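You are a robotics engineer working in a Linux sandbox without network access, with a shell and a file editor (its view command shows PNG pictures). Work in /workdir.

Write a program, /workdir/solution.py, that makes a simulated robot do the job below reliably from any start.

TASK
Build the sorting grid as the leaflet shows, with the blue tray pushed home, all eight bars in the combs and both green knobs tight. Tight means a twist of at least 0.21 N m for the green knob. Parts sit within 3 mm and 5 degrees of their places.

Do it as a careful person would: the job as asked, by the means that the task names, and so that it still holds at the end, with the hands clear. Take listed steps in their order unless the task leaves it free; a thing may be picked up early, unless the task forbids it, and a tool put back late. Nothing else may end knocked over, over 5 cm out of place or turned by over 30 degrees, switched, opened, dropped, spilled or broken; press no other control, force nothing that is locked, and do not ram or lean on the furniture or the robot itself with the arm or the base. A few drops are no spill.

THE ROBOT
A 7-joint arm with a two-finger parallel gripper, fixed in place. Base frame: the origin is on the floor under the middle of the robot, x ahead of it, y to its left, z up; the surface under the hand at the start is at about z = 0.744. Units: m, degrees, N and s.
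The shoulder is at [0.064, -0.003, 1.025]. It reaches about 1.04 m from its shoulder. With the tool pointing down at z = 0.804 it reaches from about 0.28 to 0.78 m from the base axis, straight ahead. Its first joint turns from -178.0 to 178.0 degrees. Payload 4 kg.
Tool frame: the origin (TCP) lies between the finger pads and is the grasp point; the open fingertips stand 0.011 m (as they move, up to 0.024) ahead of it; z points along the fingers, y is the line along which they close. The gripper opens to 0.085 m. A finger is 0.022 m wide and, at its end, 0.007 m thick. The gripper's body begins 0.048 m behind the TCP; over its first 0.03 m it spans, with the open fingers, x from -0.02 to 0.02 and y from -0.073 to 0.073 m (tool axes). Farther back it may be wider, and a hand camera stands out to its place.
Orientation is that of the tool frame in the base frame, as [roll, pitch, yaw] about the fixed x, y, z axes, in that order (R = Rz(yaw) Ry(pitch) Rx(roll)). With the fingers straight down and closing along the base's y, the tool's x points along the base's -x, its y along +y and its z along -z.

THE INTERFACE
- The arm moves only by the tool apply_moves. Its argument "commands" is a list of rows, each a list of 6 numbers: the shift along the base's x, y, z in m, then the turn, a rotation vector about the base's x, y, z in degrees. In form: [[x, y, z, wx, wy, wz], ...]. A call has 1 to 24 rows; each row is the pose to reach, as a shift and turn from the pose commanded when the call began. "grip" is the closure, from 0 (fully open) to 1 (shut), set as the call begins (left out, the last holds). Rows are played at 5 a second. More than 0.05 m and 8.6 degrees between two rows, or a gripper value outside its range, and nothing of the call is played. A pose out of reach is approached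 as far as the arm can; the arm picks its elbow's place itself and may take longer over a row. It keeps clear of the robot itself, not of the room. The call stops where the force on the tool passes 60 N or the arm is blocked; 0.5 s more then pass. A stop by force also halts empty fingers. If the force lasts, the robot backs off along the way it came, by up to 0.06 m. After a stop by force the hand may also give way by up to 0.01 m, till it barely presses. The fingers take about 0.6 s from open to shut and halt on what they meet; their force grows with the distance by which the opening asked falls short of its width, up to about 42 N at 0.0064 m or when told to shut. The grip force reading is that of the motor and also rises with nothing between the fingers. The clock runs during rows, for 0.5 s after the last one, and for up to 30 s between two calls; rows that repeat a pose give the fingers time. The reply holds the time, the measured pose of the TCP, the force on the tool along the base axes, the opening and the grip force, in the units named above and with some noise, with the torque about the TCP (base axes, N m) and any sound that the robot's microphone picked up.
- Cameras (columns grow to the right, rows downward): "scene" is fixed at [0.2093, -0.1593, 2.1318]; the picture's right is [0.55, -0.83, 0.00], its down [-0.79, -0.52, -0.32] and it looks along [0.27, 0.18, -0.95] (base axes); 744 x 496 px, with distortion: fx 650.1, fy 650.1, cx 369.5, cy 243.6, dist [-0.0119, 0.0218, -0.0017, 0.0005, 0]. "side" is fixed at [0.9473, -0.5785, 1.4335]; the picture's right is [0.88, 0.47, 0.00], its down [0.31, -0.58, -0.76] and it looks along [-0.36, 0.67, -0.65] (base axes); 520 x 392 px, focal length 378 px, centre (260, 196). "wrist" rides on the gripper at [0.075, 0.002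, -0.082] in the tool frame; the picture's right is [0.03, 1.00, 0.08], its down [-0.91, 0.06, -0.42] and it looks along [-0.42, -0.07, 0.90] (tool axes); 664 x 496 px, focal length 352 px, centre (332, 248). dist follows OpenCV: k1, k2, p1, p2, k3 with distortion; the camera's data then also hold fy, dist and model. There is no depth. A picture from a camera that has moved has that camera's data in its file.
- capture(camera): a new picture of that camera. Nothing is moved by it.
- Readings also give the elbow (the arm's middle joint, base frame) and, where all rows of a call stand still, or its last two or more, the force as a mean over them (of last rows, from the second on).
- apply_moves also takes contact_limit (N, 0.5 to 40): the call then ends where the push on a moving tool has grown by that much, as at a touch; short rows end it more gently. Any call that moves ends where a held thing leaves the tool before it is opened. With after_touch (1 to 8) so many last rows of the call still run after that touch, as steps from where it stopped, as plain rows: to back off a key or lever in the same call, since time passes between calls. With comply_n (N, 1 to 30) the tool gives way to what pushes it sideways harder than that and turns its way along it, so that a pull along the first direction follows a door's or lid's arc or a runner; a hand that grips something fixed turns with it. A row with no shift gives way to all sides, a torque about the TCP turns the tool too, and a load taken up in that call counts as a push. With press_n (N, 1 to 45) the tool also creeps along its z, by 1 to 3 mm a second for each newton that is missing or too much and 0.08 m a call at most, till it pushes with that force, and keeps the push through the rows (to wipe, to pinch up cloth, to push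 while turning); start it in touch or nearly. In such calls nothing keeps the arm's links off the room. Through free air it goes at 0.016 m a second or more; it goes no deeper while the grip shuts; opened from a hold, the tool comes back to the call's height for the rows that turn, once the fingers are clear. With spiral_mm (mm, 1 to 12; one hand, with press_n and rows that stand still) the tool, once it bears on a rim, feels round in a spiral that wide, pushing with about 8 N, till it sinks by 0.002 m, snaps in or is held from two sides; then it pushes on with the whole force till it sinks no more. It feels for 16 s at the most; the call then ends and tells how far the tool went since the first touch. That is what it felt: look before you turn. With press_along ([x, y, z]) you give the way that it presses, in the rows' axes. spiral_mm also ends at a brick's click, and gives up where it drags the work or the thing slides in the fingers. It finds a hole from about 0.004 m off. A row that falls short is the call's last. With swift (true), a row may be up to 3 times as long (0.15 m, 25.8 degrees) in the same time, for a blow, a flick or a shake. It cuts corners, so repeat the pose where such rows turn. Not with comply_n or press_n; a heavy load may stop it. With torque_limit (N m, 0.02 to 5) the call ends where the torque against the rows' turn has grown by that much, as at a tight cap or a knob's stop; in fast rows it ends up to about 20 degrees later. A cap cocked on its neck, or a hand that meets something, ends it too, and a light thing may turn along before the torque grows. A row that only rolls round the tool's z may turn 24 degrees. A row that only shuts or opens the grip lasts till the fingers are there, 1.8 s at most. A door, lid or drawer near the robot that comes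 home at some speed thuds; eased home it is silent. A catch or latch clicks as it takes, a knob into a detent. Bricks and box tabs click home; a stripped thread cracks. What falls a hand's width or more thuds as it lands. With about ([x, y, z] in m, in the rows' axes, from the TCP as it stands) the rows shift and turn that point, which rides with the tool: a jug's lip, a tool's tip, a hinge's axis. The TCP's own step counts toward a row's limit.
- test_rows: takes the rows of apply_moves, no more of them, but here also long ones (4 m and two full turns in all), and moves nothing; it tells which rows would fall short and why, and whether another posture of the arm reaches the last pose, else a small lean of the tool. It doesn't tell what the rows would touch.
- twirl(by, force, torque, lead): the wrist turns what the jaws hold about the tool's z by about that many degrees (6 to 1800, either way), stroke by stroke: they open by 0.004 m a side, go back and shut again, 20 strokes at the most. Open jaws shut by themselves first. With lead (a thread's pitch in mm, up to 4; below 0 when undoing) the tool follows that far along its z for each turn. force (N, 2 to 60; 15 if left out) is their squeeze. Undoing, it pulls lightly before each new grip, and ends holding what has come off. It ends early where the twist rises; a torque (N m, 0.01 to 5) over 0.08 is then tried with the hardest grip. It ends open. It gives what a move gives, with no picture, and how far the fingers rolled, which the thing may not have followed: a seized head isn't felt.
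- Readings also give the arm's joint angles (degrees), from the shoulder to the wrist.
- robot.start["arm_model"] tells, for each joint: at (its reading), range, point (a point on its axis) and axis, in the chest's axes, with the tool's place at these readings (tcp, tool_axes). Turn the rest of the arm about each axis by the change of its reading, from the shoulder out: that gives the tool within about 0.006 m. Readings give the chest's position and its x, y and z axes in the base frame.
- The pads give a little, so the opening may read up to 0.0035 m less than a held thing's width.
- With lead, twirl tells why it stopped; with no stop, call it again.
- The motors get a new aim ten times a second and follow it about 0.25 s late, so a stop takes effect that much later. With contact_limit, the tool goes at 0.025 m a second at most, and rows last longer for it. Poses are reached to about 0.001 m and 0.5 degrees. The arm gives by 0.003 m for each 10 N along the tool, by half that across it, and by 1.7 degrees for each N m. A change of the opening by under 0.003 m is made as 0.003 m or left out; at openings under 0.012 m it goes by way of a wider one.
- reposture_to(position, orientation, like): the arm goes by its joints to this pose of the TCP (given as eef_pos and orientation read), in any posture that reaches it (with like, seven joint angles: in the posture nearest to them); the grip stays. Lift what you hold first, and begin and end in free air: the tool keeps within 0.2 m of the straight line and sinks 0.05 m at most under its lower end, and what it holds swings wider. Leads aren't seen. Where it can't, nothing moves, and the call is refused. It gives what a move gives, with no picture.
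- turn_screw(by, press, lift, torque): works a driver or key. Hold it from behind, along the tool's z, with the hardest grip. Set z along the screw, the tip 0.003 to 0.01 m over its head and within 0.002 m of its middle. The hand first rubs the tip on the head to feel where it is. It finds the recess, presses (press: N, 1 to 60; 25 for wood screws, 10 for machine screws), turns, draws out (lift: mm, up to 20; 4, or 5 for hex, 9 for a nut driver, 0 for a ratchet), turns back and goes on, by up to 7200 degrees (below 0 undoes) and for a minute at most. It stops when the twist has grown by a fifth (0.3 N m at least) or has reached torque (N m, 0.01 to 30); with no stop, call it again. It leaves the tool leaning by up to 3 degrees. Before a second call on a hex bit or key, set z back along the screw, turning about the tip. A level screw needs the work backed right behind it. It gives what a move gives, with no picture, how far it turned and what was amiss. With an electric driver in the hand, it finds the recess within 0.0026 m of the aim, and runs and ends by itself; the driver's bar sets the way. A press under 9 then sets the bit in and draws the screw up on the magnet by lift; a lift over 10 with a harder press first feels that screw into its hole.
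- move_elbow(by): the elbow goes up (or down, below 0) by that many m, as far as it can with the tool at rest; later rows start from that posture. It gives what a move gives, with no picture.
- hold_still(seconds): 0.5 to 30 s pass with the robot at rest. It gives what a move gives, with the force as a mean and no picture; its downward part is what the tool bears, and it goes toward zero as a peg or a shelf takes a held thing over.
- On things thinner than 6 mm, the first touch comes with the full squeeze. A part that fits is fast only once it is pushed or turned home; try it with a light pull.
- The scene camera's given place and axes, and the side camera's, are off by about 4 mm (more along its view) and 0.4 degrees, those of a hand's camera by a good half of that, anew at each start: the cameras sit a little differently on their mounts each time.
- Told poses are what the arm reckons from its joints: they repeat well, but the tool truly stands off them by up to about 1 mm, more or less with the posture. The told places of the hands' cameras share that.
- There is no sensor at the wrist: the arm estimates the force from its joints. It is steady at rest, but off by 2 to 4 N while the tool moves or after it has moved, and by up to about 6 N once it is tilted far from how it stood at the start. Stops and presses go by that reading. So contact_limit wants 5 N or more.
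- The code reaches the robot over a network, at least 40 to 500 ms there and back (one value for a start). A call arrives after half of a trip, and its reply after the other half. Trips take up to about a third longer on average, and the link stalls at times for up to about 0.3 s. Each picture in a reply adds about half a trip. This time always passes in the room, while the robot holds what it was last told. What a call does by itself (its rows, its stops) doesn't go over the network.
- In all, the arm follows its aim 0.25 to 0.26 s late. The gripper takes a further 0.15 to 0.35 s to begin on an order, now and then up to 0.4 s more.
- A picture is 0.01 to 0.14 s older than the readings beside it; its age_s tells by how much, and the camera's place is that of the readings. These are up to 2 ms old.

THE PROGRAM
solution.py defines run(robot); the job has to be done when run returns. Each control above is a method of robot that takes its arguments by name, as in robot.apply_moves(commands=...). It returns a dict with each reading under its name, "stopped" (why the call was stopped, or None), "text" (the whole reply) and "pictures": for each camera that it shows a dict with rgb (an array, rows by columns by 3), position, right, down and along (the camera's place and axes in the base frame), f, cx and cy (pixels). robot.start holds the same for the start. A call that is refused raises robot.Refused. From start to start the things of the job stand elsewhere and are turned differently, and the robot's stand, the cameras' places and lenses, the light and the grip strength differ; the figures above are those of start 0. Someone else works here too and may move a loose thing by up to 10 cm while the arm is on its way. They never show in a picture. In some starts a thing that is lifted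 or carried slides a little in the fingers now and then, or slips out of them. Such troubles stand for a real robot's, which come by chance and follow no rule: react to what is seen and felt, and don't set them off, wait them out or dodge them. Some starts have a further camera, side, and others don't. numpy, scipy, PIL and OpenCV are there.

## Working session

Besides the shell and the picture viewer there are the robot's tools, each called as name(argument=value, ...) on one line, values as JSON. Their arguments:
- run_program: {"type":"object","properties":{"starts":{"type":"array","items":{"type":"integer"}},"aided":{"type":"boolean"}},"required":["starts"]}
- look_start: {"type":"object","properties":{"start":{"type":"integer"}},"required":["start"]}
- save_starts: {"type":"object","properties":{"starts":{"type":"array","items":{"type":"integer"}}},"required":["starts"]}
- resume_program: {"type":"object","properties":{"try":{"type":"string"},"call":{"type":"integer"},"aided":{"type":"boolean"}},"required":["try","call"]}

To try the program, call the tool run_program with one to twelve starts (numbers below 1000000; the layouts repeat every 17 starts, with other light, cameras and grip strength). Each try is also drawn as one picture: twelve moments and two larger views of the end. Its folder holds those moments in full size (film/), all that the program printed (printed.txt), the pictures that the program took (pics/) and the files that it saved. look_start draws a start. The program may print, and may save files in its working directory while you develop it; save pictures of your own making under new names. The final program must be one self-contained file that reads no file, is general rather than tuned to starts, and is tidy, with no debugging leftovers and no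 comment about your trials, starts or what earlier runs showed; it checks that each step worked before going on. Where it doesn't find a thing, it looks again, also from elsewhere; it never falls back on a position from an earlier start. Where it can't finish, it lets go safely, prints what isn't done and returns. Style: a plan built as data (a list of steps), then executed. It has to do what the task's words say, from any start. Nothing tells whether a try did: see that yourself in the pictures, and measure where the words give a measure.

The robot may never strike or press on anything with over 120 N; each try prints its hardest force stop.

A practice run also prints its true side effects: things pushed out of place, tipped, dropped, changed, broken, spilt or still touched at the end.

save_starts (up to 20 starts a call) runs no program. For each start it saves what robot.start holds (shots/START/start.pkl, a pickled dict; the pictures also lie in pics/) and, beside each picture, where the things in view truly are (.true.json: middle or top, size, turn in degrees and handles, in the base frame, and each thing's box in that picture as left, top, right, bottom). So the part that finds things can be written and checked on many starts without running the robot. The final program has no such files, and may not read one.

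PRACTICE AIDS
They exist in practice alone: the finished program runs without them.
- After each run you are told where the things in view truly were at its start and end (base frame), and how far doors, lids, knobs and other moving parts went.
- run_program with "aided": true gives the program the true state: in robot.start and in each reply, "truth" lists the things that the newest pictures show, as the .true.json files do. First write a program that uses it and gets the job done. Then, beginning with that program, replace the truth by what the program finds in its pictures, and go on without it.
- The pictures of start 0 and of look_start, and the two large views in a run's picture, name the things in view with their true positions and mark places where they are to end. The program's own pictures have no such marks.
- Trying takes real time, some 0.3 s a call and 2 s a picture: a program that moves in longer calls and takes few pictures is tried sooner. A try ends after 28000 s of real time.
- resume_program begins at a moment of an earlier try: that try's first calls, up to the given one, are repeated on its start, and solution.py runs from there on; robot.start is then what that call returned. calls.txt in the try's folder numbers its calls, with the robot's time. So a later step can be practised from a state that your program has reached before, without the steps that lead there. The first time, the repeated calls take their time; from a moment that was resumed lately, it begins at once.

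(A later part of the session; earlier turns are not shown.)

```bash
cd /workdir && cat src/60_grasp.py src/70_hands.py
```

```text
# ---------------------------------------------------------------------------- choosing a grasp

def stations(y, z, *shifts):
    return tuple((x, y, z) for x in signed(*shifts))


# How the pads take a thing, in its own axes: the places for their middle, the width between them and how far under
# that middle the fingertips may reach (mm); and the tool's yaws, its rolls and its skews (degrees).
Grip = collections.namedtuple("Grip", "places width depths yaws rolls skews", defaults=((0, 180), signed(4, 8, 15), ()))
GRIPS = {
    "tray": Grip(stations(-92, 22), 15.5, (12, 3), (90, -90)),
    "comb": Grip(stations(7.6, 10, 17, 34, 50), 37, (8, 1)),
    "strip": Grip(stations(7.5, 6, 17, 34, 50), 37, (4, 2)),
    "knob": Grip(stations(0, 15), 30.5, (7, 2), range(0, 360, 36), (0,)),
    "bar": Grip(stations(0, 0, 10, 20, 32, 45, 60), 11.7, (4.3, 3.3, 2.4), skews=signed(20, 35, 48)[1:]),
}
SIDE_WALL = Grip(stations(44, 32, TRAY_WIDE - 1.25)[1:], 2.5, (4.5,), (90, -90), signed(4, 8))
# swivel: closing the fingers only turns the thing, for a better grasp afterwards.
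Grasp = collections.namedtuple("Grasp", "tool hold opening width swivel cost")
TOO_COSTLY = 26


def cheapest(pairs):
    return min(pairs, key=lambda pair: pair[0], default=(0, None))[1]


def pinch(pitch, depth, width):
    """The tool's pose in a frame with x along the thing and z down, whose origin is the middle of the pads' touch."""
    slope, low = np.tan(np.radians(abs(pitch))) + 1e-9, -np.sign(pitch)
    middle = (min(depth / slope, 22 * MM * np.hypot(1, slope) - depth * slope) - depth * slope) / 2
    return Pose((low * middle, 0, depth), turn(Y, pitch)) @ Pose((-low * 11 * MM, 0, -tip_ahead(width)))


@functools.lru_cache(None)
def grasp_options(grip):
    """Rows of cost, place, yaw, pitch, roll and skew, the plainest first."""
    leans = [(roll, 0) for roll in grip.rolls] + [(0, skew) for skew in grip.skews]
    options = itertools.product(grip.places, grip.yaws, signed(7, 14, 21, 28, 35, 42), leans)
    return sorted(((abs(place[0]) - grip.places[0][0]) / 10 + abs(pitch) / 7 + abs(roll) / 3 + (skew and 9 + abs(skew) / 10),
                   place, yaw, pitch, roll, skew) for place, yaw, pitch, (roll, skew) in options)


class Planner:
    """Finds grasps that the arm reaches and that touch nothing else, at the thing and where it is to go."""

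    def __init__(self, arm, bench):
        self.arm, self.bench = arm, bench

    def course_for(self, thing, hold, opening, courses, spare=1):
        """Of these lists of poses for a held thing, the one that suits the arm best; None if it can follow none."""
        points, found = self.bench.obstacles(courses[0][-1].p, 0.3, [thing], wood=False), []
        for course in courses:
            tools = [pose @ hold.inverse() for pose in course]
            postures = [self.arm.posture(tool, spare) for tool in tools]
            if any(joints is None for joints in postures) or thing.kind == "knob" and angle_between(hold.z, -Z) > 4:
                continue
            spins = np.array(postures)[:, 6]
            if np.abs(np.diff(spins)).max() < 120 and all(whole_hand(tool, opening).gap(points) > -MM for tool in tools):
                found.append((np.abs(spins).max() + np.ptp(spins) + 30 * angle_between(course[-1].z, Z), course))
        return cheapest(found)

    def grasp(self, thing, courses, avoid=(), grip=None):
        """The best grasp, if there is a fair one. avoid lists tool poses that have failed."""
        grip, scale, best, least = grip or GRIPS[thing.kind], MM * thing.size, None, TOO_COSTLY
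        points, width = self.bench.obstacles(thing.middle(), 0.3, [thing]), grip.width * scale
        if thing.kind == "strip":
            points = points[(np.abs((points - thing.middle()) @ thing.pose.R)[:, :2] > np.array([74, 21]) * scale).any(1)]

        def touch(place, yaw):
            return Pose(np.array(place) * scale, axes(heading(yaw), -Z))

        @functools.lru_cache(None)
        def swivel_cost(place, yaw, skew):
            poses = (thing.pose.turned(Z, -skew * share, touch(place, yaw).p) + 2 * MM * Z for share in (0.5, 1))
            return sum(9 * ramp(thing.at(pose).gap(points), MM, -2 * MM) for pose in poses)

        @functools.lru_cache(None)
        def onward_cost(place, yaw, pitch):
            return self.onward_cost(thing, (touch(place, yaw) @ pinch(pitch, grip.depths[0] * scale, width)).inverse(), width, courses)

        for plain, place, yaw, pitch, roll, skew in grasp_options(grip):
            if plain >= least:
                break
            plain += skew and swivel_cost(place, yaw, skew)
            lined_up = thing.pose @ touch(place, yaw) @ Pose(R=turn(Z, skew) @ turn(X, roll))
            across = (width + 22 * MM * abs(heading(skew)[1])) / heading(skew)[0]
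            for rank, depth in enumerate(grip.depths):
                pads = pinch(pitch, depth * scale, width)
                tool, cost = lined_up @ pads, plain + 1.5 * rank
                joints = self.arm.posture(tool) if cost < least else None
                if joints is None or self.arm.posture(tool + 0.04 * Z) is None:
                    break
                squeeze, opening = min((self.squeeze(tool, across + spare, width, points) + extra, across + spare)
                                       for spare, extra in ((14 * MM, 0), (7 * MM, 0.8)))
                cost += squeeze + abs(joints[6]) / 180 + 4 * sum(norm(tool.p - other.p) < 0.012 and tool.gap(other)[1] < 25 for other in avoid)
                if cost < least and not skew:
                    cost += onward_cost(place, yaw, pitch)
                if cost < least:
                    best, least = Grasp(tool, (touch(place, yaw) @ pads).inverse(), opening, width, bool(skew), cost), cost
        return best

    def onward_cost(self, thing, hold, opening, courses):
        """High if the thing would have to be put down and taken anew; lowest if the camera ends facing outwards."""
        if not courses:
            return 0
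        course = self.course_for(thing, hold, opening, courses, 3)
        if course is None:
            return 10
        return abs(self.arm.posture(course[-1] @ hold.inverse())[6]) / (60 if thing.kind == "tray" else 200)

    def shove(self, thing):
        """A pose for the shut fingers and a shift that slide a long part lengthwise to where it can be taken, if any."""
        points, start, found = self.bench.obstacles(thing.middle(), 0.45, [thing]), thing.pose, []
        for distance, end in itertools.product((0.04, 0.07, 0.1), (1, -1)):
            way = end * unit(level(start.x))
            slid = [thing.at(start + (share * distance * way + MM * Z)) for share in (0, 0.5, 1)]
            gaps = [stage.gap(points, MM) for stage in slid]
            if min(gaps) < gaps[0] - 1.5 * MM or not self.bench.on_table(slid[-1]):
                continue
            tool = self.shoving_pose(thing, distance * way, points)
            thing.pose = start + distance * way
            grasp = tool and self.grasp(thing, None)
            thing.pose = start
            if grasp and not grasp.swivel:
                found.append((grasp.cost + 60 * distance, (tool, (distance + 0.007) * way)))
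        return cheapest(found)

    def shoving_pose(self, thing, shift, points):
        behind = Pose(thing.middle() - (thing.boxes()[:, 0].max() + 0.018) * unit(shift), axes(shift, -Z))
        for roll, pitch, aside, yaw in itertools.product(signed(12, 24), signed(20), signed(4, 7), (0, 180)):
            tool = behind @ Pose(aside * MM * Y, turn(X, roll) @ turn(Y, pitch) @ turn(Z, yaw)) @ Pose(-tip_ahead(0) * Z)
            tool += (thing.corners()[:, 2].min() + 2 * MM - whole_hand(tool, SHUT).corners()[:, 2].min()) * Z
            stages = [tool + share * shift for share in np.linspace(0, 1, 5)]
            if all(self.arm.posture(pose + 0.04 * Z) is not None and self.squeeze(pose, SHUT, SHUT, points) < 5 for pose in stages):
                return tool
        return None

    def squeeze(self, tool, opening, width, points):
        """The cost of how close the open hand comes to other things."""
        if min(whole_hand(tool, w).corners()[:, 2].min() for w in (opening, width)) < self.bench.table + 0.6 * MM:
            return 99
        low, reach = points[:, 2] < tool.p[2] + 0.015, 0.04 + opening / 2
        near = points[low & (np.abs(points[:, 0] - tool.p[0]) < reach) & (np.abs(points[:, 1] - tool.p[1]) < reach)]
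        gap = whole_hand(tool + 1.5 * MM * Z, opening).gap(near, 3 * MM) / MM
        high = -1 if gap < -2.5 else whole_hand(tool, opening).gap(points[~low], 10 * MM) / MM
        return 99 if high < 0 else (3 - gap) ** 2 * 0.6 + (10 - high) * 0.4


# ---------------------------------------------------------------------------- picking and placing

class Handler(Scout):
    """Picks things up, measures them in the hand and puts them down."""

    def __init__(self, robot):
        super().__init__(robot)
        self.failed, self.passed_over, self.held_shape = [], [], None

    @property
    def planner(self):
        return Planner(self.arm, self.bench)

    def fetch(self, kind, courses, only=None, grip=None):
        """Takes a loose thing of this kind so that it can follow one of the courses, and returns that course."""
        bench, passed_over = self.bench, self.passed_over
        for _ in range(10):
            if only and only not in bench.things:
                raise Trouble(f"the {kind} is no longer there")
            thing = only or min(self.find(kind), key=lambda thing: (passed_over.count(thing), len(bench.lying_on(thing)),
                                                                    thing.trust < 1, norm(thing.pose.p - bench.frame.pose.p)))
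            if not self.inspect(thing):
                continue
            on_top = bench.lying_on(thing)
            grasp = None if on_top else self.planner.grasp(thing, courses, self.failed, grip)
            if grasp is None:
                if only or thing in passed_over or len(bench.loose(kind)) == 1:
                    self.make_room(thing, on_top)
                passed_over.append(thing)
            elif self.pick(thing, grasp):
                if not courses:
                    return None
                course = self.planner.course_for(thing, self.hold, grasp.width, courses)
                if course:
                    return course
                self.set_aside()
        raise Trouble(f"no {kind} could be picked up")

    def make_room(self, thing, on_top):
        """Shoves a part to where the hand gets at it, or moves away one that keeps the hand from it."""
        shove = not on_top and thing.kind in ("bar", "comb", "strip") and self.planner.shove(thing)
        if shove:
            thing.pose += self.push(*shove, 9) - 0.007 * unit(shove[1])
            return None
        beside = [other for other in self.bench.loose(*PARTS) if other is not thing and thing.gap(other.skin(), 0.03) < 0.02]
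        for other in on_top + beside:
            if not self.bench.lying_on(other) and self.planner.grasp(other, None, self.failed):
                self.fetch(other.kind, None, other)
                return self.set_aside()
        raise Trouble(f"the hand can't get at the {thing.kind}")

    def pick(self, thing, grasp):
        """Tells whether the thing is now held and lifted."""
        arm = self.arm
        if not self.seize(thing, grasp):
            return False
        self.held_shape = shape_as_seen(thing, self.picture()) if thing.kind == "tray" else HELD_BAR if thing.kind == "bar" else None
        start, before = arm.aim, arm.force
        self.rise(0.012, 3 * MM)
        if before[2] - arm.force[2] > 10:
            arm.straight(start, 3 * MM)
            self.let_go()
            raise Trouble(f"the {thing.kind} is stuck")
        self.rise(0.038, 0.012)
        self.gauge(self.picture())
        return True

    def seize(self, thing, grasp):
        """Tells whether the fingers have shut on the thing."""
        arm, tool = self.arm, grasp.tool
        back = unit(Z - tool.y * tool.y[2])
        if abs(arm.opening - grasp.opening) > 1.5 * MM:
            arm.grip(grasp.opening)
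        self.travel(tool + 0.04 * back)
        seen = thing.at(thing.pose)
        view = self.picture()
        others = [other for other in self.bench.things if other is not thing]
        fit([seen], [view], others, spread((2, 2, 0.3), (0.01, 0.01, 2)), (8, 4, 2, 1.5))
        if seen.match < 0.3 or norm(seen.pose.p - thing.pose.p) > 4 * MM:
            self.failed.append(tool)
            return False
        tool += seen.pose @ thing.pose.local(tool.p) - tool.p
        arm.feel(tool + 0.014 * back)
        if not arm.stopped:
            arm.feel(tool, 2 * MM)
        if arm.pose.p[2] > tool.p[2] + 2 * MM:
            return self.give_up_grasp(tool, back)
        if arm.stopped:
            arm.straight(arm.aim + 1.5 * MM * back)
        arm.grip(0)
        if grasp.swivel or abs(arm.opening - grasp.width) > 3.5 * MM:
            thing.pose = tool @ grasp.hold if grasp.swivel else thing.pose
            if arm.opening < 0.4 * grasp.width and thing.trust < 1.5:
                self.bench.forget(thing)
            arm.grip(max(arm.opening, grasp.width) + 8 * MM)
            return self.give_up_grasp(tool, back)
        self.held, self.hold, self.held_width = thing, grasp.hold, grasp.width
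        return True

    def give_up_grasp(self, tool, back):
        self.failed.append(tool)
        self.arm.straight(self.arm.aim + 0.04 * back, 0.015)
        return False

    def push(self, start, shift, limit):
        """Pushes with the shut fingers from a pose, up to this shift or force, and tells how far they got."""
        arm = self.arm
        arm.grip(SHUT)
        self.travel(start + 0.045 * Z)
        if arm.feel(start):
            arm.feel(start + shift, 1.5 * MM, limit)
        gone = level(arm.pose.p - start.p)
        arm.straight(arm.aim + -0.006 * unit(shift) * (norm(gone) > 0.004))
        arm.straight(arm.aim + 0.06 * Z, 0.02)
        arm.grip(0.05)
        return gone

    def rise(self, height, step):
        self.arm.straight(self.arm.aim + height * Z, step)
        self.check_hold()

    def gauge(self, view):
        """Measures how the held thing sits between the pads."""
        thing, pads = self.held, view.tool @ Pose(0.018 * Z)
        freedom = spread((3, 1, 3), (0.7, 4, 0.7)) if thing.kind in ("comb", "strip") else spread((3, 0.3, 1.5), (0.3, 4, 0.3))
        slips = [(0, 0, 0), (0, 4, 0), (5, 0, 0), (-5, 0, 0), (0, 0, 6), (0, 0, -6), (10, 0, 0), (-10, 0, 0), (0, 0, 13), (0, 0, -13)]
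        if thing.kind == "tray":        # so little of it shows that this tells how far it has sunk and no more
            pads, freedom, slips = Pose(pads.p, axes(pads.x, -Z)), spread((0.02, 0.02, 3), 0.01), slips[:2]
        tried = []
        for x, z, pitch in slips:
            slipped = pads @ Pose((x * MM, 0, z * MM), turn(Y, pitch))
            tried.append(Thing(thing.kind, slipped @ pads.inverse() @ thing.pose, thing.size, self.held_shape))
            fit(tried[-1:], [view], (), freedom, (7, 4, 2.5, 1.5), pivot=slipped)
        best = max(tried, key=lambda trial: trial.match + 0.05 * (trial is tried[0]) + 0.06 * (trial in tried[:2]))
        if thing.kind != "tray" or norm(best.pose.p - thing.pose.p) > 1.5 * MM:
            thing.move(best.pose)
            thing.match, self.hold = best.match, view.tool.inverse() @ best.pose

    def bring(self, pose, about=(0, 0, 0), step=0.005, turning=True):
        """Feels its way till the held thing is at the pose. Without turning, only its point about (mm) gets there."""
        arm, about = self.arm, np.array(about) * MM * self.held.size
        tool = pose @ self.hold.inverse()
        if not turning:
            tool = Pose(arm.pose.p + pose @ about - arm.pose @ self.hold @ about, arm.aim.R)
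        arrived = arm.feel(tool, step)
        self.check_hold()
        return arrived

    def let_go(self, spare=0.012):
        """Opens a little and draws the hand back."""
        arm = self.arm
        self.held.move(arm.pose @ self.hold)
        self.held = None
        arm.grip(arm.opening + spare)
        arm.straight(arm.aim + 0.03 * unit(Z - arm.pose.y * arm.pose.y[2]), 0.01)

    def set_down(self, pose):
        """Lowers the held thing from over the pose till it stands, and lets go."""
        if self.bring(pose + 0.008 * Z):
            self.bring(pose + -0.002 * Z, step=1.5 * MM, turning=False)
        self.let_go(0.008)

    def set_aside(self, *kept_free):
        """Puts the held part on a free spot of the table, where it is easy to pick up."""
        bench, thing = self.bench, self.held
        points = np.vstack([bench.obstacles(bench.frame.pose.p, 1, [thing]), *(space.skin() for space in kept_free)])
        tree, floor = cKDTree(level(points)), bench.table - thing.boxes()[:, 2].min()
        spots = bench.frame.pose @ np.array([(x, y, 0) for x, y in itertools.product(np.arange(-0.46, 0.47, 0.02), repeat=2)])
        options = []
        for spot, room in zip(spots, tree.query(level(spots))[0]):
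            reach = norm(level(spot - self.arm.shoulder))
            for yaw in range(0, 360, 30) if room > 0.015 and 0.28 < reach < 0.68 else ():
                parked = thing.at(upright(level(spot) + floor * Z, bearing(bench.frame.pose.x) + yaw))
                around = tree.query(level(parked.skin()[::7]), distance_upper_bound=0.03)[0].min()
                if around > 0.006 and bench.on_table(parked):
                    options.append((norm(spot - thing.pose.p) - 20 * min(around, 0.025) + abs(reach - 0.48), parked.pose))
        for _, pose in sorted(options, key=lambda option: option[0]):
            tool = pose @ self.hold.inverse()
            if self.arm.posture(tool) is not None and whole_hand(tool, self.arm.opening + 0.012).gap(points) > 3 * MM:
                self.travel(tool + 0.04 * Z)
                return self.set_down(pose)
        raise Trouble(f"there is no free spot for the {thing.kind}")
```

```bash
cd /workdir && cat src/80_job.py
```

```text
# ---------------------------------------------------------------------------- the steps of the job

TRAY_HOME = -3.4            # mm along the frame's y
TRAY_LIFT = 9.5             # mm over the table: midway in the play between the frame's floor and its rail
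TRAY_NOSE = (0, TRAY_DEEP, 0)
# The tray's way in from above: its tilt and roll (degrees), and the middle of its front lower edge in the frame's axes.
# One front corner goes in first and is set against its side block, which lines up the other.
TIP_IN = ((24, 6, -4.5, -30.5, 78), (24, 6, -4.5, -30.5, 62), (24, 6, -4.5, -30.5, 46), (24, 6, 3.2, -30.5, 46),
          (24, 0, 3.2, -30.5, 37), (24, 0, 0, -30.5, 25), (24, 0, 0, -58, 11.5), (24, 0, 0, -67.7, 9),
          (21, 0, 0, -70.8, 8.5), (17, 0, 0, -74.2, 8.3), (13, 0, 0, -76.9, 8.3), (8.5, 0, 0, -79.1, 8.3))
PLAY = {"tray": spread((0.3, 10, 0.05), (0.01, 0.01, 0.2)), "comb": spread(1, (0.01, 0.5, 0.4)), "strip": spread(1, (0.01, 0.5, 0.4))}
SEAT_HEIGHTS = {"comb": 48.0, "strip": 65.9, "knob": 75.3}
BAR_SEAT = 12.0             # mm over a comb's underside


class Job(Handler):
    """Each step tells whether it is done, by what it has seen or felt afterwards."""

    def __init__(self, robot):
        super().__init__(robot)
        self.built = {}

    def in_frame(self, x, y, z, yaw=0):
        frame = self.bench.frame
        return frame.pose @ upright(np.array([x, y, z]) * MM * frame.size, yaw)

    def seat(self, kind, place):
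        """Where a part belongs. The place is a side (1 or -1), or a bar's slot (0 to 7)."""
        if kind == "tray":
            return self.in_frame(0, TRAY_HOME, FLOOR_TOP)
        if kind == "bar":
            right, left = (self.built["comb", side].point(side * (place - 3.5) * PITCH, 18, BAR_SEAT) for side in (1, -1))
            return upright((right + left) / 2, bearing(right - left))
        return self.in_frame(place * PIN_ROW, 0, SEAT_HEIGHTS[kind], 90 * place)

    def sits(self, part, place):
        seat = self.seat(part.kind, place)
        along = angle_between(part.pose.x, seat.x)
        if part.kind == "bar":
            return norm(part.pose.p - seat.p) < 3.2 * MM and min(along, 180 - along) < 2.8
        return norm(part.pose.p - seat.p) < 2.7 * MM and (part.kind == "knob" or along < 2.5 and angle_between(part.pose.z, Z) < 4.5)

    def build_in(self, part, place):
        self.built[part.kind, place] = part
        self.bench.frame.riders.append(part)

    def review(self, part, place):
        """Looks at a part that was just put in. Tells whether it sits at its place."""
        bench = self.bench
        before = bench.frame.pose
        views = self.look_at_frame(place if part.kind == "knob" else 0)
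        part.pose = bench.frame.pose @ before.inverse() @ part.pose
        if not (part.kind in PLAY and self.gauge_in_frame(part, place, views) or bench.measure(part, views, -2.5)):
            self.search_frame(part.kind, views)
        return part in bench.things and self.sits(part, place)

    def gauge_in_frame(self, part, place, views):
        """Fits a part within the play that the frame leaves it, if the pictures bear that out."""
        bench, seat = self.bench, self.seat(part.kind, place)
        out = min(seat.local(part.pose.p)[1], 0)
        shifts = {min(out + shift * MM, 0) for shift in signed(6, 13, 22, 35)} if part.kind == "tray" else {0}
        found = best_fit(part, [seat + shift * seat.y for shift in shifts], views, bench.things, bench.table, PLAY[part.kind])
        found.trust = trust(found, views, [thing for thing in bench.things if thing is not part], bench.white)
        shown = found.trust > 1 if part.kind == "tray" else found.trust > -2.5 and found.match > 0.55
        if shown:
            part.pose = found.pose
        return shown

    def count_bars(self):
        """Goes by the last pictures of the frame: does steel show all along a slot, or the tray under it?"""
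        bench, views = self.bench, self.frame_views[1]
        for slot in range(8):
            bar = Thing("bar", self.seat("bar", slot), bench.size)
            streaks, tints, *_ = zip(*(sheen(bar, np.linspace(-55, 55, 23), [view], (), bench.white) for view in views))
            if ("bar", slot) in self.built:
                if min(tints) > 0.55:
                    bench.frame.riders.remove(self.built["bar", slot])
                    bench.forget(self.built.pop(("bar", slot)))
            elif min(streaks) > 0.7 and max(tints) < 0.35:
                twins = [other for other in bench.loose("bar") if same_place(bar, other)]
                bench.things = [thing for thing in bench.things if thing not in twins] + [bar]
                if bench.measure(bar, views, -9) and self.sits(bar, slot):
                    self.build_in(bar, slot)

    def sight(self):
        """Measures the held part and the frame in one picture, so that the camera's own errors cancel.

        Tells whether the frame is where it was. The tray hides too much of it for that.
        """
        frame, view = self.bench.frame, self.picture()
        self.gauge(view)
        if self.held.kind == "tray":
            return True
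        before = frame.pose
        fit([frame], [view], self.bench.things, spread((1, 1, 0.1), (0.01, 0.01, 0.3)), (2.5, 1.5, 1))
        there = frame.match > 0.45 and norm(frame.pose.p - before.p) < 2.5 * MM
        if not there:
            frame.move(before)
        return there

    def approach(self, goal, heights):
        """Brings the held part down over a pose given in the frame's axes, through these heights, looking on the way."""
        frame = self.bench.frame
        self.travel(self.raised(frame.pose @ goal @ self.hold.inverse(), CLEAR_HEIGHT))
        if not self.sight():
            self.look_at_frame()
            self.travel(self.raised(frame.pose @ goal @ self.hold.inverse(), CLEAR_HEIGHT))
            self.sight()
        for height in heights:
            if not any(self.bring(frame.pose @ goal + height * Z) for _ in range(2)):
                raise Trouble(f"the {self.held.kind} met something on its way")
            self.sight()
        if (frame.pose @ goal).gap(self.held.pose)[1] > 0.6:
            self.bring(frame.pose @ goal + heights[-1] * Z)

    def lower(self, pose, start):
        """Lowers the held part from this height to the pose, or till it bears on something. Tells the height left."""
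        self.bring(pose + start * Z, turning=False)
        for _ in range(2):          # the force reading alone may have caused a first stop
            self.bring(pose, step=1.7 * MM, turning=False)
            left = (self.arm.pose @ self.hold).p[2] - pose.p[2]
            if left < 0.3 * start:
                break
        return left

    def space(self, kind):
        return Thing(kind, self.bench.frame.pose, self.bench.size)

    def clear(self, *spaces):
        """Puts aside the loose parts that lie in these spaces."""
        for _ in range(6):
            in_way = [part for part in self.bench.loose(*PARTS[1:]) if any(space.gap(part.skin()) < MM for space in spaces)]
            if not in_way:
                return
            self.fetch(in_way[0].kind, None, in_way[0])
            self.set_aside(*spaces)
        raise Trouble("parts are still in the way")

    def tray_is_in(self):
        frame = self.bench.frame
        for tray in self.bench.of_kind("tray"):
            x, y, z = frame.pose.local(tray.pose.p) / MM / frame.size
            return abs(x) < 8 and -135 < y < 5 and z < 12 and angle_between(tray.pose.x, frame.pose.x) < 5
        return False

    def insert_tray(self):
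        """Slides the tray in from the front where there is room for that; else tips it in from above."""
        bench, frame = self.bench, self.bench.frame
        self.find("tray")
        if not self.tray_is_in():
            fixed = bench.obstacles(frame.pose.p, 0.4, [frame, *bench.loose(*PARTS)], wood=False)
            roomy = self.space("lane").gap(fixed) > 0 and norm(level(frame.point(0, -260, 0) - self.arm.shoulder)) > 0.16
            facing = angle_between(frame.pose.y, self.outwards(frame.pose.p)) < 60
            self.review(self.slide_tray() if roomy and facing else self.tip_tray(), 0)
        return self.tray_is_in()

    def tip_tray(self):
        """Holds the tray by a side wall and leads its handle out under the rail, till its back clears the back wall."""
        arm, frame = self.arm, self.bench.frame
        scale, before = MM * frame.size, frame.pose
        courses = [[before @ Pose(np.array([low * x, y, z]) * scale, turn(X, tilt) @ turn(Y, low * roll)) @ Pose(TRAY_DEEP * scale * Y)
                    for tilt, roll, x, y, z in TIP_IN] for low in (1, -1)]

        def lead(poses):
            arrived = arm.follow(through([arm.aim, *(frame.pose @ pose @ self.hold.inverse() for pose in poses)], 3 * MM, 1), contact_limit=13)
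            self.check_hold()
            return arrived

        self.clear(self.space("doorstep"), self.space("inside"))
        way = [before.inverse() @ pose for pose in self.fetch("tray", courses, grip=SIDE_WALL)]
        tray = self.held
        self.approach(way[1], (0.016,))
        if all(lead(leg) for leg in (way[1:3], way[3:4], way[4:6])):
            lead(way[6:])
        if angle_between((arm.pose @ self.hold).z, Z) > 14:
            reached = np.argmin([norm((frame.pose @ pose).p - (arm.pose @ self.hold).p) for pose in way])
            lead(way[reached:4:-1])
            lead(way[:1])
            raise Trouble("the tray did not go into the frame")
        self.let_go()
        tray.pose = self.seat("tray", 0)
        return tray

    def find_mouth(self):
        """Feels for the frame's opening with the held tray's nose: a little higher, lower or aside after each stop."""
        gauged, handle = self.hold, np.array(GRIPS["tray"].places[0]) * MM * self.held.size
        for pitch, yaw in [(pitch, 0) for pitch in signed(0.7, 1.4)] + [(0, 0.8), (0, -0.8), (2.1, 0), (-2.1, 0)]:
            self.hold = gauged.turned(X, pitch, handle).turned(Z, yaw, handle)
            self.arm.straight(self.in_frame(0, -166, TRAY_LIFT) @ self.hold.inverse(), 5 * MM)
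            if all(self.bring(self.in_frame(0, y, TRAY_LIFT), TRAY_NOSE, 2.5 * MM, turning=False) for y in (-162, -145)):
                return True
        self.hold = gauged
        self.arm.straight(self.in_frame(0, -166, TRAY_LIFT) @ self.hold.inverse(), 5 * MM)
        return False

    def slide_tray(self):
        """Slides the tray in as far as the hand can hold on to it."""
        frame, outside = self.bench.frame, self.in_frame(0, -170, TRAY_LIFT)
        goal = frame.pose.inverse() @ outside
        self.clear(self.space("lane"), self.space("inside"))
        self.fetch("tray", [[outside + 0.03 * Z, outside, self.in_frame(0, -26, TRAY_LIFT)]])
        tray = self.held
        self.approach(goal, (0.03, 0.004))
        if not self.find_mouth():
            self.set_down(self.in_frame(0, -168, 0))
            raise Trouble("the tray did not go into the frame")
        if not all(self.bring(self.in_frame(0, y, TRAY_LIFT), (0, -FRAME_DEEP - y, 0), turning=False) for y in (-120, -80, -26)):
            self.arm.straight(self.arm.aim + -3 * MM * frame.pose.y)
        self.let_go()
        return tray

    def within_reach(self, frame, spare):
        """Whether the hand can come straight down on the studs and turn there, even if they were so much farther off."""
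        tall = np.vstack([thing.skin() for thing in self.bench.fixtures])
        for stud in (frame.point(side * PIN_ROW, 0, SEAT_HEIGHTS["knob"]) + 0.03 * Z for side in (1, -1)):
            out = self.outwards(stud)
            tools = [Pose(stud + spare * out, axes(turn(Z, yaw) @ out, -Z)) for yaw in signed(40)]
            if self.arm.posture(tools[0] + 0.04 * Z, 3) is None or any(whole_hand(tool, 0.05).gap(tall) < 5 * MM for tool in tools):
                return False
        return True

    def draw_frame(self):
        """Pulls the frame nearer by the inside of its near wall, if it stands too far off to work on."""
        frame = self.bench.frame
        if not self.within_reach(frame, 0.008):
            walls = [frame.point(x, 0, 32) for x in signed(TRAY_WIDE - 2.5)[1:]] + [frame.point(0, y, 51) for y in signed(WALL_INSIDE)[1:]]
            wall = min(walls, key=lambda point: unit(level(point - frame.pose.p)) @ self.outwards(frame.pose.p))
            way = unit(level(wall - frame.pose.p))
            distance = next((d for d in np.arange(0.01, 0.08, 0.01) if self.within_reach(frame.at(frame.pose + d * way), 0.022)), 0.08)
            self.clear(frame.at(frame.pose + (distance + 0.02) * way))
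            gone = self.push(self.pushing_pose(wall, way), (distance + 0.018) * way, 38) - 0.01 * way
            tray = self.find("tray")[0]
            frame.pose, tray.pose = frame.pose + gone, tray.pose + gone
            self.review(tray, 0)
        return self.within_reach(frame, 0.008)

    def pushing_pose(self, point, way):
        """The shut fingers, straight down, with their tips 8 mm short of a point that they are to push this way."""
        facing = way if way @ self.outwards(point) > 0 else -way
        return Pose(point - 0.019 * way + tip_ahead(0) * Z, axes(facing, -Z))

    def push_tray(self):
        """Pushes the tray till it meets the back wall: by its handle if that faces the robot, else from within."""
        frame = self.bench.frame
        if not self.insert_tray():
            return False
        tray = self.find("tray")[0]
        out = frame.pose.local(tray.pose.p)[1] / MM / frame.size
        y, z = (-HANDLE_END, 16) if angle_between(frame.pose.y, self.outwards(frame.pose.p)) < 45 or out < -40 else (TRAY_DEEP - 2.5, 33)
        self.push(self.pushing_pose(frame.point(0, out + y, z), frame.pose.y), (0.01 + (TRAY_HOME - out) * MM * frame.size) * frame.pose.y, 9)
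        tray.pose = self.seat("tray", 0)
        if self.review(tray, 0):
            self.build_in(tray, 0)
        return ("tray", 0) in self.built

    def astray(self, kind):
        """A loose part of this kind that lies on or in the frame, if any."""
        frame = self.bench.frame
        inside = np.array([FRAME_WIDE, FRAME_DEEP]) * MM * frame.size
        return next((part for part in self.bench.loose(kind) if (np.abs(frame.pose.local(part.middle())[:2]) < inside).all()), None)

    def lay_on_pins(self, kind, side):
        """Lowers a comb or a strip over the stud and the pins of one side."""
        frame, seat = self.bench.frame, self.seat(kind, side)
        part = self.astray(kind)
        if part and self.review(part, side):
            self.build_in(part, side)
            return True
        over = frame.point(0, 0, STUD_TOP + 4)[2] - seat.p[2]
        goal = frame.pose.inverse() @ seat
        self.fetch(kind, [[seat + over * Z, seat]], self.astray(kind))
        part = self.held
        if not self.thread_on(goal, over):
            self.look_at_frame()
            if not self.thread_on(goal, over):
                raise Trouble(f"the {kind} did not go over the stud")
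        self.let_go()
        part.pose = frame.pose @ goal
        if self.review(part, side):
            self.build_in(part, side)
        return (kind, side) in self.built

    def thread_on(self, goal, over):
        """Tells whether the held part went over the stud and bears on something; if not, it is lifted again."""
        arm = self.arm
        self.approach(goal, (over + 0.002,))
        seat = self.bench.frame.pose @ goal
        self.lower(seat + -4 * MM * Z, over + 4 * MM)
        for _ in range(2):
            if (arm.pose @ self.hold).p[2] > seat.p[2] + 1.5 * MM:
                arm.call("apply_moves", commands=[[0.0] * 6] * 3, press_n=9, spiral_mm=2.5, press_along=[0, 0, -1])
                self.check_hold()
        threaded = -3 * MM < (arm.pose @ self.hold).p[2] - seat.p[2] < over - 8 * MM
        if not threaded:
            self.rise(over + 0.01, 0.01)
        return threaded

    def empty_slots(self):
        self.count_bars()
        return [slot for slot in range(8) if ("bar", slot) not in self.built]

    def lay_bar(self, number):
        """The fingers don't fit between the bars, so a bar is let go with its underside just inside the slots."""
        frame, empty = self.bench.frame, self.empty_slots()
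        if len(empty) > 8 - number:
            slot = max(empty) if frame.pose.y @ self.outwards(frame.pose.p) > 0 else min(empty)
            release, before = self.seat("bar", slot) + 9.5 * MM * frame.size * Z, frame.pose
            poses = [release @ Pose(R=turn(Z, yaw) @ turn(X, roll)) for yaw in (0, 180) for roll in signed(8)]
            course = self.fetch("bar", [[pose + 0.03 * Z, pose] for pose in poses], self.astray("bar"))
            bar, goal = self.held, before.inverse() @ course[-1]
            self.approach(goal, (0.012,))
            self.lower(frame.pose @ goal, 0.006)
            self.let_go(6 * MM)
            bar.pose = self.seat("bar", slot)
            self.review(bar, slot)
        return len(self.empty_slots()) <= 8 - number

    def knob_on(self, side):
        """The knob that stands on this side's stud, if any."""
        seat = self.seat("knob", side).p
        return next((knob for knob in self.bench.loose("knob") if norm((knob.pose.p - seat - 3 * MM * Z) * (2, 2, 1)) < 0.009), None)

    def start_knob(self, side):
        """Stands a knob on the stud."""
        frame, seat = self.bench.frame, self.seat("knob", side)
        over, before = frame.point(0, 0, STUD_TOP + 4)[2] - seat.p[2], frame.pose
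        course = self.fetch("knob", [[pose + over * Z, pose] for pose in (seat @ upright(0 * Z, yaw) for yaw in range(0, 360, 30))])
        goal = before.inverse() @ course[-1]
        self.approach(goal, (over + 0.002,))
        self.lower(frame.pose @ goal + 3 * MM * Z, over - 3 * MM)
        return self.held

    def screw_knob(self, side):
        """Turns a knob down on the stud till the wrist feels that it is tight."""
        arm = self.arm
        knob, tight = self.knob_on(side) or self.start_knob(side), False
        if self.held:
            arm.twirl(360)
        self.held = None
        arm.grip(0.046 * knob.size)
        tool = Pose(self.seat("knob", side).p + (tip_ahead(0.03) + 0.008) * Z, axes(self.outwards(knob.pose.p), -Z))
        if norm(tool.p - arm.pose.p) > 0.03:
            self.travel(tool + 0.04 * Z)
        for _ in range(5):
            arm.feel(Pose(tool.p, axes(arm.pose.x, -Z)))
            tight = arm.twirl(720) > 0.75 * FIRM_TWIST
            if tight:
                break
        arm.straight(arm.aim + 0.04 * Z, 0.01)
        knob.pose = self.seat("knob", side)
        if self.review(knob, side) and tight:
            self.build_in(knob, side)
        return ("knob", side) in self.built

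    def recover(self):
        """Frees the hand after a step has failed, and looks where the frame is now."""
        if self.held:
            self.set_aside()
        if self.frame_views:
            self.look_at_frame()

    def withdraw(self):
        self.travel(self.raised(self.arm.aim, 0.22))
        return True


Step = collections.namedtuple("Step", "name action arguments")
SIDES = {"right": 1, "left": -1}
TRIES = 6


def make_plan():
    return [
        Step("find the parts", Job.survey, ()),
        Step("put the tray into the frame", Job.insert_tray, ()),
        Step("have the frame within reach", Job.draw_frame, ()),
        Step("push the tray home", Job.push_tray, ()),
        *(Step(f"put on the {name} comb", Job.lay_on_pins, ("comb", side)) for name, side in SIDES.items()),
        *(Step(f"lay in bar {number}", Job.lay_bar, (number,)) for number in range(1, 9)),
        *(Step(f"put on the {name} clamp strip", Job.lay_on_pins, ("strip", side)) for name, side in SIDES.items()),
        *(Step(f"tighten the {name} knob", Job.screw_knob, (side,)) for name, side in SIDES.items()),
        Step("take the hand away", Job.withdraw, ()),
    ]


def attempt(action, *arguments):
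    try:
        return action(*arguments)
    except (Trouble, ArithmeticError, LookupError, TypeError, ValueError, cv2.error) as trouble:
        print(f"Trouble: {trouble}")
        return False


def carry_out(job, step):
    for _ in range(TRIES):
        if attempt(step.action, job, *step.arguments):
            return True
        attempt(job.recover)
    return False


def run(robot):
    job, plan = Job(robot), make_plan()
    for number, step in enumerate(plan):
        if not carry_out(job, step):
            attempt(job.withdraw)
            print("Not done: " + "; ".join(step.name for step in plan[number:]))
            return
    print("The sorting grid is built.")
```

```bash
cd /workdir && cat src/30_view.py; grep -h "slipped out" runs/*/log.txt | sort | uniq -c
```

```text
# ---------------------------------------------------------------------------- pictures

class Thing:
    """A model at a pose; size is its scale against the model's measures. Riders are the parts built onto it."""

    def __init__(self, kind, pose, size=1.0, shape=None):
        self.kind, self.pose, self.size = kind, pose, size
        self.shape = shape or SHAPES[kind]
        self.match = self.trust = 0.0
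        self.riders = []

    def at(self, pose):
        return Thing(self.kind, pose, self.size, self.shape)

    def move(self, pose):
        for rider in self.riders:
            rider.pose = pose @ self.pose.inverse() @ rider.pose
        self.pose = pose

    def point(self, *mm):
        return self.pose @ (np.array(mm, float) * MM * self.size)

    def boxes(self):
        return self.shape.boxes * self.size

    def corners(self):
        return self.pose @ (self.shape.corners * self.size)

    def middle(self):
        return self.pose @ ((self.boxes()[..., 0].min(0) + self.boxes()[..., 1].max(0)) / 2)

    def radius(self):
        return norm(np.abs(self.shape.boxes).max(axis=(0, 2))) * self.size

    def skin(self):
        return self.pose @ (self.shape.skin * self.size)

    def gap(self, points, enough=0.01):
        """How far the nearest of the points is from the thing (below 0: inside it), up to enough."""
        boxes, points = self.boxes(), self.pose.local(points)
        points = points[((points > boxes[..., 0].min(0) - enough) & (points < boxes[..., 1].max(0) + enough)).all(1), None]
        return np.maximum(boxes[..., 0] - points, points - boxes[..., 1]).max(2).min(initial=enough)

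    def hides(self, points, eye, margin):
        """Which points lie behind the thing, grown by the margin, as seen from the eye."""
        start = self.pose.local(points)
        way = self.pose.local(eye) - start
        hidden = np.zeros(len(points), bool)
        near = norm(np.cross(start, unit(way))) < self.radius() + 2 * abs(margin)
        if near.any():
            start, way = start[near, None], way[near, None] + 1e-12
            boxes = self.boxes()
            a, b = (boxes[..., 0] - margin - start) / way, (boxes[..., 1] + margin - start) / way
            enter, leave = np.minimum(a, b).max(2), np.maximum(a, b).min(2)
            hidden[near] = ((enter < leave) & (leave > 0) & (enter < 1)).any(1)
        return hidden


class Mount:
    """How far a camera truly sits from where it is said to be, as a twist in its own axes."""

    def __init__(self, shift, degrees):
        self.twist = np.zeros(6)
        self.spread = np.r_[shift, shift, 2 * shift, np.radians([degrees] * 3)]


class View:
    """A picture with its camera. tool and hand tell where the gripper was when it was taken."""

    def __init__(self, picture, mount, tool=None, opening=None):
        self.rgb = np.asarray(picture["rgb"], np.float32)
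        frame = np.column_stack([picture["right"], picture["down"], picture["along"]])
        self.told = Pose(picture["position"], Rotation.from_matrix(frame).as_matrix())
        self.focal = np.array([picture["f"], picture.get("fy") or picture["f"]])
        self.centre = np.array([picture["cx"], picture["cy"]]) - 0.5
        self.distortion = picture.get("dist")
        self.mount, self.sway = mount, np.zeros(6)
        self.tool, self.opening = tool, opening
        self.covers = [] if tool is None else [Thing("hand", tool, shape=hand_shape(opening))]
        self.update()

    def update(self):
        self.pose = self.told.nudged(self.mount.twist + self.sway)

    def project(self, points):
        local = self.pose.local(points)
        flat = local[..., :2] / np.maximum(local[..., 2:], 1e-3)
        if self.distortion is not None:
            k1, k2, p1, p2, k3 = self.distortion[:5]
            x, y = flat[..., 0], flat[..., 1]
            r2 = np.minimum(x * x + y * y, 1.5)
            gain = 1 + r2 * (k1 + r2 * (k2 + r2 * k3))
            flat = np.stack([x * gain + 2 * p1 * x * y + p2 * (r2 + 2 * x * x),
                             y * gain + 2 * p2 * x * y + p1 * (r2 + 2 * y * y)], -1)
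        return flat * self.focal + self.centre

    def inside(self, pixels, border=3):
        return ((pixels > border) & (pixels < np.array(self.rgb.shape[1::-1]) - 1 - border)).all(-1)

    def sees(self, points, others=(), margin=1 * MM):
        seen = self.inside(self.project(points))
        for thing in (*self.covers, *others):
            if seen.any():
                seen[seen] = ~thing.hides(points[seen], self.pose.p, margin)
        return seen

    def sample(self, pixels, image=None):
        """The picture's values at these pixels, of any array shape."""
        image = self.rgb if image is None else image
        grid = np.clip(pixels, -9, 9999).astype(np.float32).reshape(len(pixels), -1, 2)
        values = cv2.remap(image, grid, None, cv2.INTER_LINEAR, borderMode=cv2.BORDER_REPLICATE)
        return values.reshape(pixels.shape[:-1] + image.shape[2:])


# ---------------------------------------------------------------------------- fitting models to pictures

class Trace:
    """The edges of one thing in one picture: for each sample, the steps in colour found across it."""

    PEAKS = 4

    def __init__(self, thing, view, others, reach):
        self.thing, self.view, self.edges = thing, view, thing.shape.edges
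        self.shiny, body = thing.shape is SHAPES["bar"], thing
        if thing.kind == "bar":
            facing = axes(X, thing.pose.local(view.pose.p) * [0, 1, 1])
            body = thing.at(thing.pose @ Pose(R=facing))
            self.edges = np.hstack([self.edges[:, :3] @ facing.T, self.edges[:, 3:6] @ facing.T, self.edges[:, 6:]])
        points = self.points()
        if thing.kind == "pads":
            seen = view.inside(view.project(points))
        else:
            seen = view.sees(points, [other for other in others if other is not thing], 0.0)
            outside = seen & ((self.edges[:, 6] == 0) | (thing.kind != "bar"))
            if thing.kind == "knob":
                towards = unit(level(self.edges[:, :3])) * unit((view.pose.p - points) @ thing.pose.R)
                seen &= (self.edges[:, 2] > 15 * MM) | (towards.sum(1) > 0.12)
            elif outside.any():
                seen[outside] = ~body.hides(points[outside], view.pose.p, -0.15 * MM)
        pixels = view.project(points)
        stretch = view.project(points + self.edges[:, 3:6] * thing.size @ thing.pose.R.T) - pixels
        seen &= norm(stretch) > 0.25
        self.edges, points, pixels, stretch = self.edges[seen], points[seen], pixels[seen], stretch[seen]
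        if len(self.edges):
            self.normal = unit(stretch)[:, ::-1] * [1, -1]
            self.where = points
            self.flank = norm(self.slopes()) * self.edges[:, 6] * thing.size * self.shiny
            self.find_steps(pixels, stretch, reach)

    def points(self):
        edges = self.edges * self.thing.size
        points = self.thing.pose @ edges[:, :3]
        if self.shiny:
            points += 0.45 * edges[:, 6:] * Z
        elif edges[:, 6].any():
            points += edges[:, 6:] * unit(np.cross(edges[:, 3:6] @ self.thing.pose.R.T, points - self.view.pose.p))
        return points

    def find_steps(self, pixels, stretch, reach):
        """A bar mirrors its surroundings, so the streak of light along its top stands in for its flanks."""
        across = np.arange(-reach - 1.5, reach + 1.6, 0.5)

        def profile(aside, order):
            grid = (pixels[:, None, None] + np.linspace(-1, 1, 7)[:, None] * stretch[:, None, None]
                    + (across + aside * self.flank[:, None])[..., None, None] * self.normal[:, None, None])
            colours = self.view.sample(grid).mean(2)
            return colours, ndimage.gaussian_filter1d(colours, 1.2 if order else 2.5, axis=1, order=order, mode="nearest")

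        colours, change = profile(0, 1)
        slope = 2 * norm(change)
        contrast = slope / np.sqrt(colours.mean(2) + 15)
        streak = self.flank > 0
        if streak.any():
            middle, *flanks = (np.log(profile(aside, 0)[1][streak].min(2) + 4) for aside in (0, -0.6, 0.6))
            slope[streak] = contrast[streak] = 5 * np.maximum(middle - np.maximum(*flanks), 0)
        left, middle, right = slope[:, :-2], slope[:, 1:-1], slope[:, 2:]
        contrast = contrast[:, 1:-1] * (middle > left) * (middle >= right)
        contrast *= middle / (ndimage.maximum_filter1d(middle, 11, axis=1) + 1e-6)
        where = across[1:-1] + 0.25 * (right - left) / np.maximum(2 * middle - left - right, 1e-6)
        best = np.argsort(-contrast, axis=1)[:, :self.PEAKS]
        contrast = np.take_along_axis(contrast, best, 1)
        self.strength = contrast ** 2 / (contrast ** 2 + 0.5)
        self.steps = np.take_along_axis(where, best, 1).clip(-99, 99) + (pixels * self.normal).sum(1)[:, None]

    def misses(self, blur):
        """For each sample, how far off (pixels) the likeliest step lies and how far to trust that."""
        self.where = self.points()
        off = self.steps - (self.view.project(self.where) * self.normal).sum(1)[:, None]
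        weight = self.strength * np.exp(-0.5 * (off / blur) ** 2)
        total = weight.sum(1) + 1e-9
        self.best = weight.max(1)
        return (weight * off).sum(1) / total, self.best * total / (total + 0.1)

    def slopes(self):
        """Pixels across the edge for each m that a sample moves, in the base frame."""
        local = self.view.pose.local(self.where)
        sideways = self.normal * self.view.focal / local[:, 2:]
        return np.column_stack([sideways, -(sideways * local[:, :2]).sum(1) / local[:, 2]]) @ self.view.pose.R.T


def shape_as_seen(thing, view):
    """The thing's shape, with those of its edges that this picture shows clearly put just where it shows them."""
    trace, shape = Trace(thing, view, (), 12), copy.copy(thing.shape)
    off = trace.steps - (view.project(trace.where) * trace.normal).sum(1)[:, None]
    weight = trace.strength * np.exp(-0.5 * (off / 7) ** 2)
    slopes = trace.slopes()
    points = trace.where + slopes * np.take_along_axis(off, weight.argmax(1)[:, None], 1) / norm(slopes)[:, None] ** 2
    shape.edges = np.column_stack([thing.pose.local(points) / thing.size, trace.edges[:, 3:6], np.zeros(len(points))])[weight.max(1) > 0.2]
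    return shape


def twist_slopes(pose, points, slopes):
    slopes = slopes @ pose.R
    return np.hstack([slopes, np.cross(pose.local(points), slopes)])


def spread(shift, degrees):
    """How far a pose may stray from its first guess: mm along, and degrees about, its own axes."""
    return np.r_[np.broadcast_to(shift, 3) * MM, np.radians(np.broadcast_to(degrees, 3))]


LOOSE = spread(20, 20)
STANDING = spread(20, (0.01, 0.01, 20))
SLIDING = spread((20, 20, 0.3), (0.01, 0.01, 20))
SWAY = spread(0.25, 0.04)


def fit(things, views, others=(), freedom=LOOSE, blurs=(4, 2.5, 1.5, 1), resize=False, calibrate=False,
        fixed=(), pivot=None):
    """Moves the things till their edges lie on those in the pictures, and sets each one's match (0 to 1).

    With calibrate, the cameras' mounts and the things' common size are found too; fixed then lists pairs
    of a thing that rides with the camera and its picture.
    """
    guesses = {thing: pivot or thing.pose for thing in things}
    pivots = dict(guesses)
    mounts = list({view.mount: None for view in views}) if calibrate else []
    owners = [*things, *mounts, *(views if calibrate else ())]
    column = {owner: np.arange(6) + 6 * i for i, owner in enumerate(owners)}
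    count = 6 * len(owners) + 1
    carriers = {part: thing for thing in things for part in (thing, *thing.riders) if part is thing or part.kind in ("comb", "strip")}
    pairs = [*itertools.product(carriers, views), *fixed]
    for blur in blurs:
        traces = [Trace(thing, view, others, np.ceil(2.5 * blur + 1)) for thing, view in pairs]
        traces = [trace for trace in traces if len(trace.edges)]
        for _ in range(4):
            matrix, pull = np.zeros((count, count)), np.zeros(count)
            matrix[-1, -1] = 1e2
            for owner, at in column.items():
                if isinstance(owner, Thing):
                    strayed, allowed = guesses[owner].twist_to(pivots[owner]), freedom
                elif isinstance(owner, Mount):
                    strayed, allowed = owner.twist, owner.spread
                else:
                    strayed, allowed = owner.sway, SWAY
                matrix[at, at] += allowed ** -2
                pull[at] -= strayed * allowed ** -2
            for trace in traces:
                thing, view = carriers.get(trace.thing), trace.view
                miss, weight = trace.misses(blur)
                slopes = trace.slopes()
                blocks = []
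                if thing in column:
                    blocks.append((column[thing], twist_slopes(pivots[thing], trace.where, slopes)))
                if calibrate:
                    camera = -twist_slopes(view.pose, trace.where, slopes)
                    blocks += [(column[owner], camera) for owner in (view.mount, view) if owner in column]
                if resize and thing in column:
                    blocks.append(([count - 1], ((trace.where - thing.pose.p) * slopes).sum(1)[:, None]))
                at, rows = np.concatenate([b[0] for b in blocks]), np.hstack([b[1] for b in blocks])
                weighted = rows.T * weight / (0.7 * blur) ** 2
                matrix[np.ix_(at, at)] += weighted @ rows
                pull[at] += weighted @ miss
            change = np.linalg.solve(matrix, pull)
            for owner, at in column.items():
                if isinstance(owner, Thing):
                    before, pivots[owner] = pivots[owner], pivots[owner].nudged(change[at])
                    owner.move(pivots[owner] @ before.inverse() @ owner.pose)
                    owner.size *= 1 + change[-1]
                elif isinstance(owner, Mount):
                    owner.twist += change[at]
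                else:
                    owner.sway += change[at]
            if calibrate:
                for _, view in pairs:
                    view.update()
    for thing in things:
        found = [trace.best for trace in traces if carriers.get(trace.thing) is thing]
        thing.match = float(np.concatenate(found).sum() / (sum(map(len, found)) + 5)) if found else 0.0
    return traces

      1 PRINT Skipping a picture: the knob slipped out of the fingers
      9 PRINT Trouble: the bar slipped out of the fingers
      4 PRINT Trouble: the comb slipped out of the fingers
      2 PRINT Trouble: the frame slipped out of the fingers
      7 PRINT Trouble: the strip slipped out of the fingers
      2 PRINT Trouble: the tray slipped out of the fingers
```

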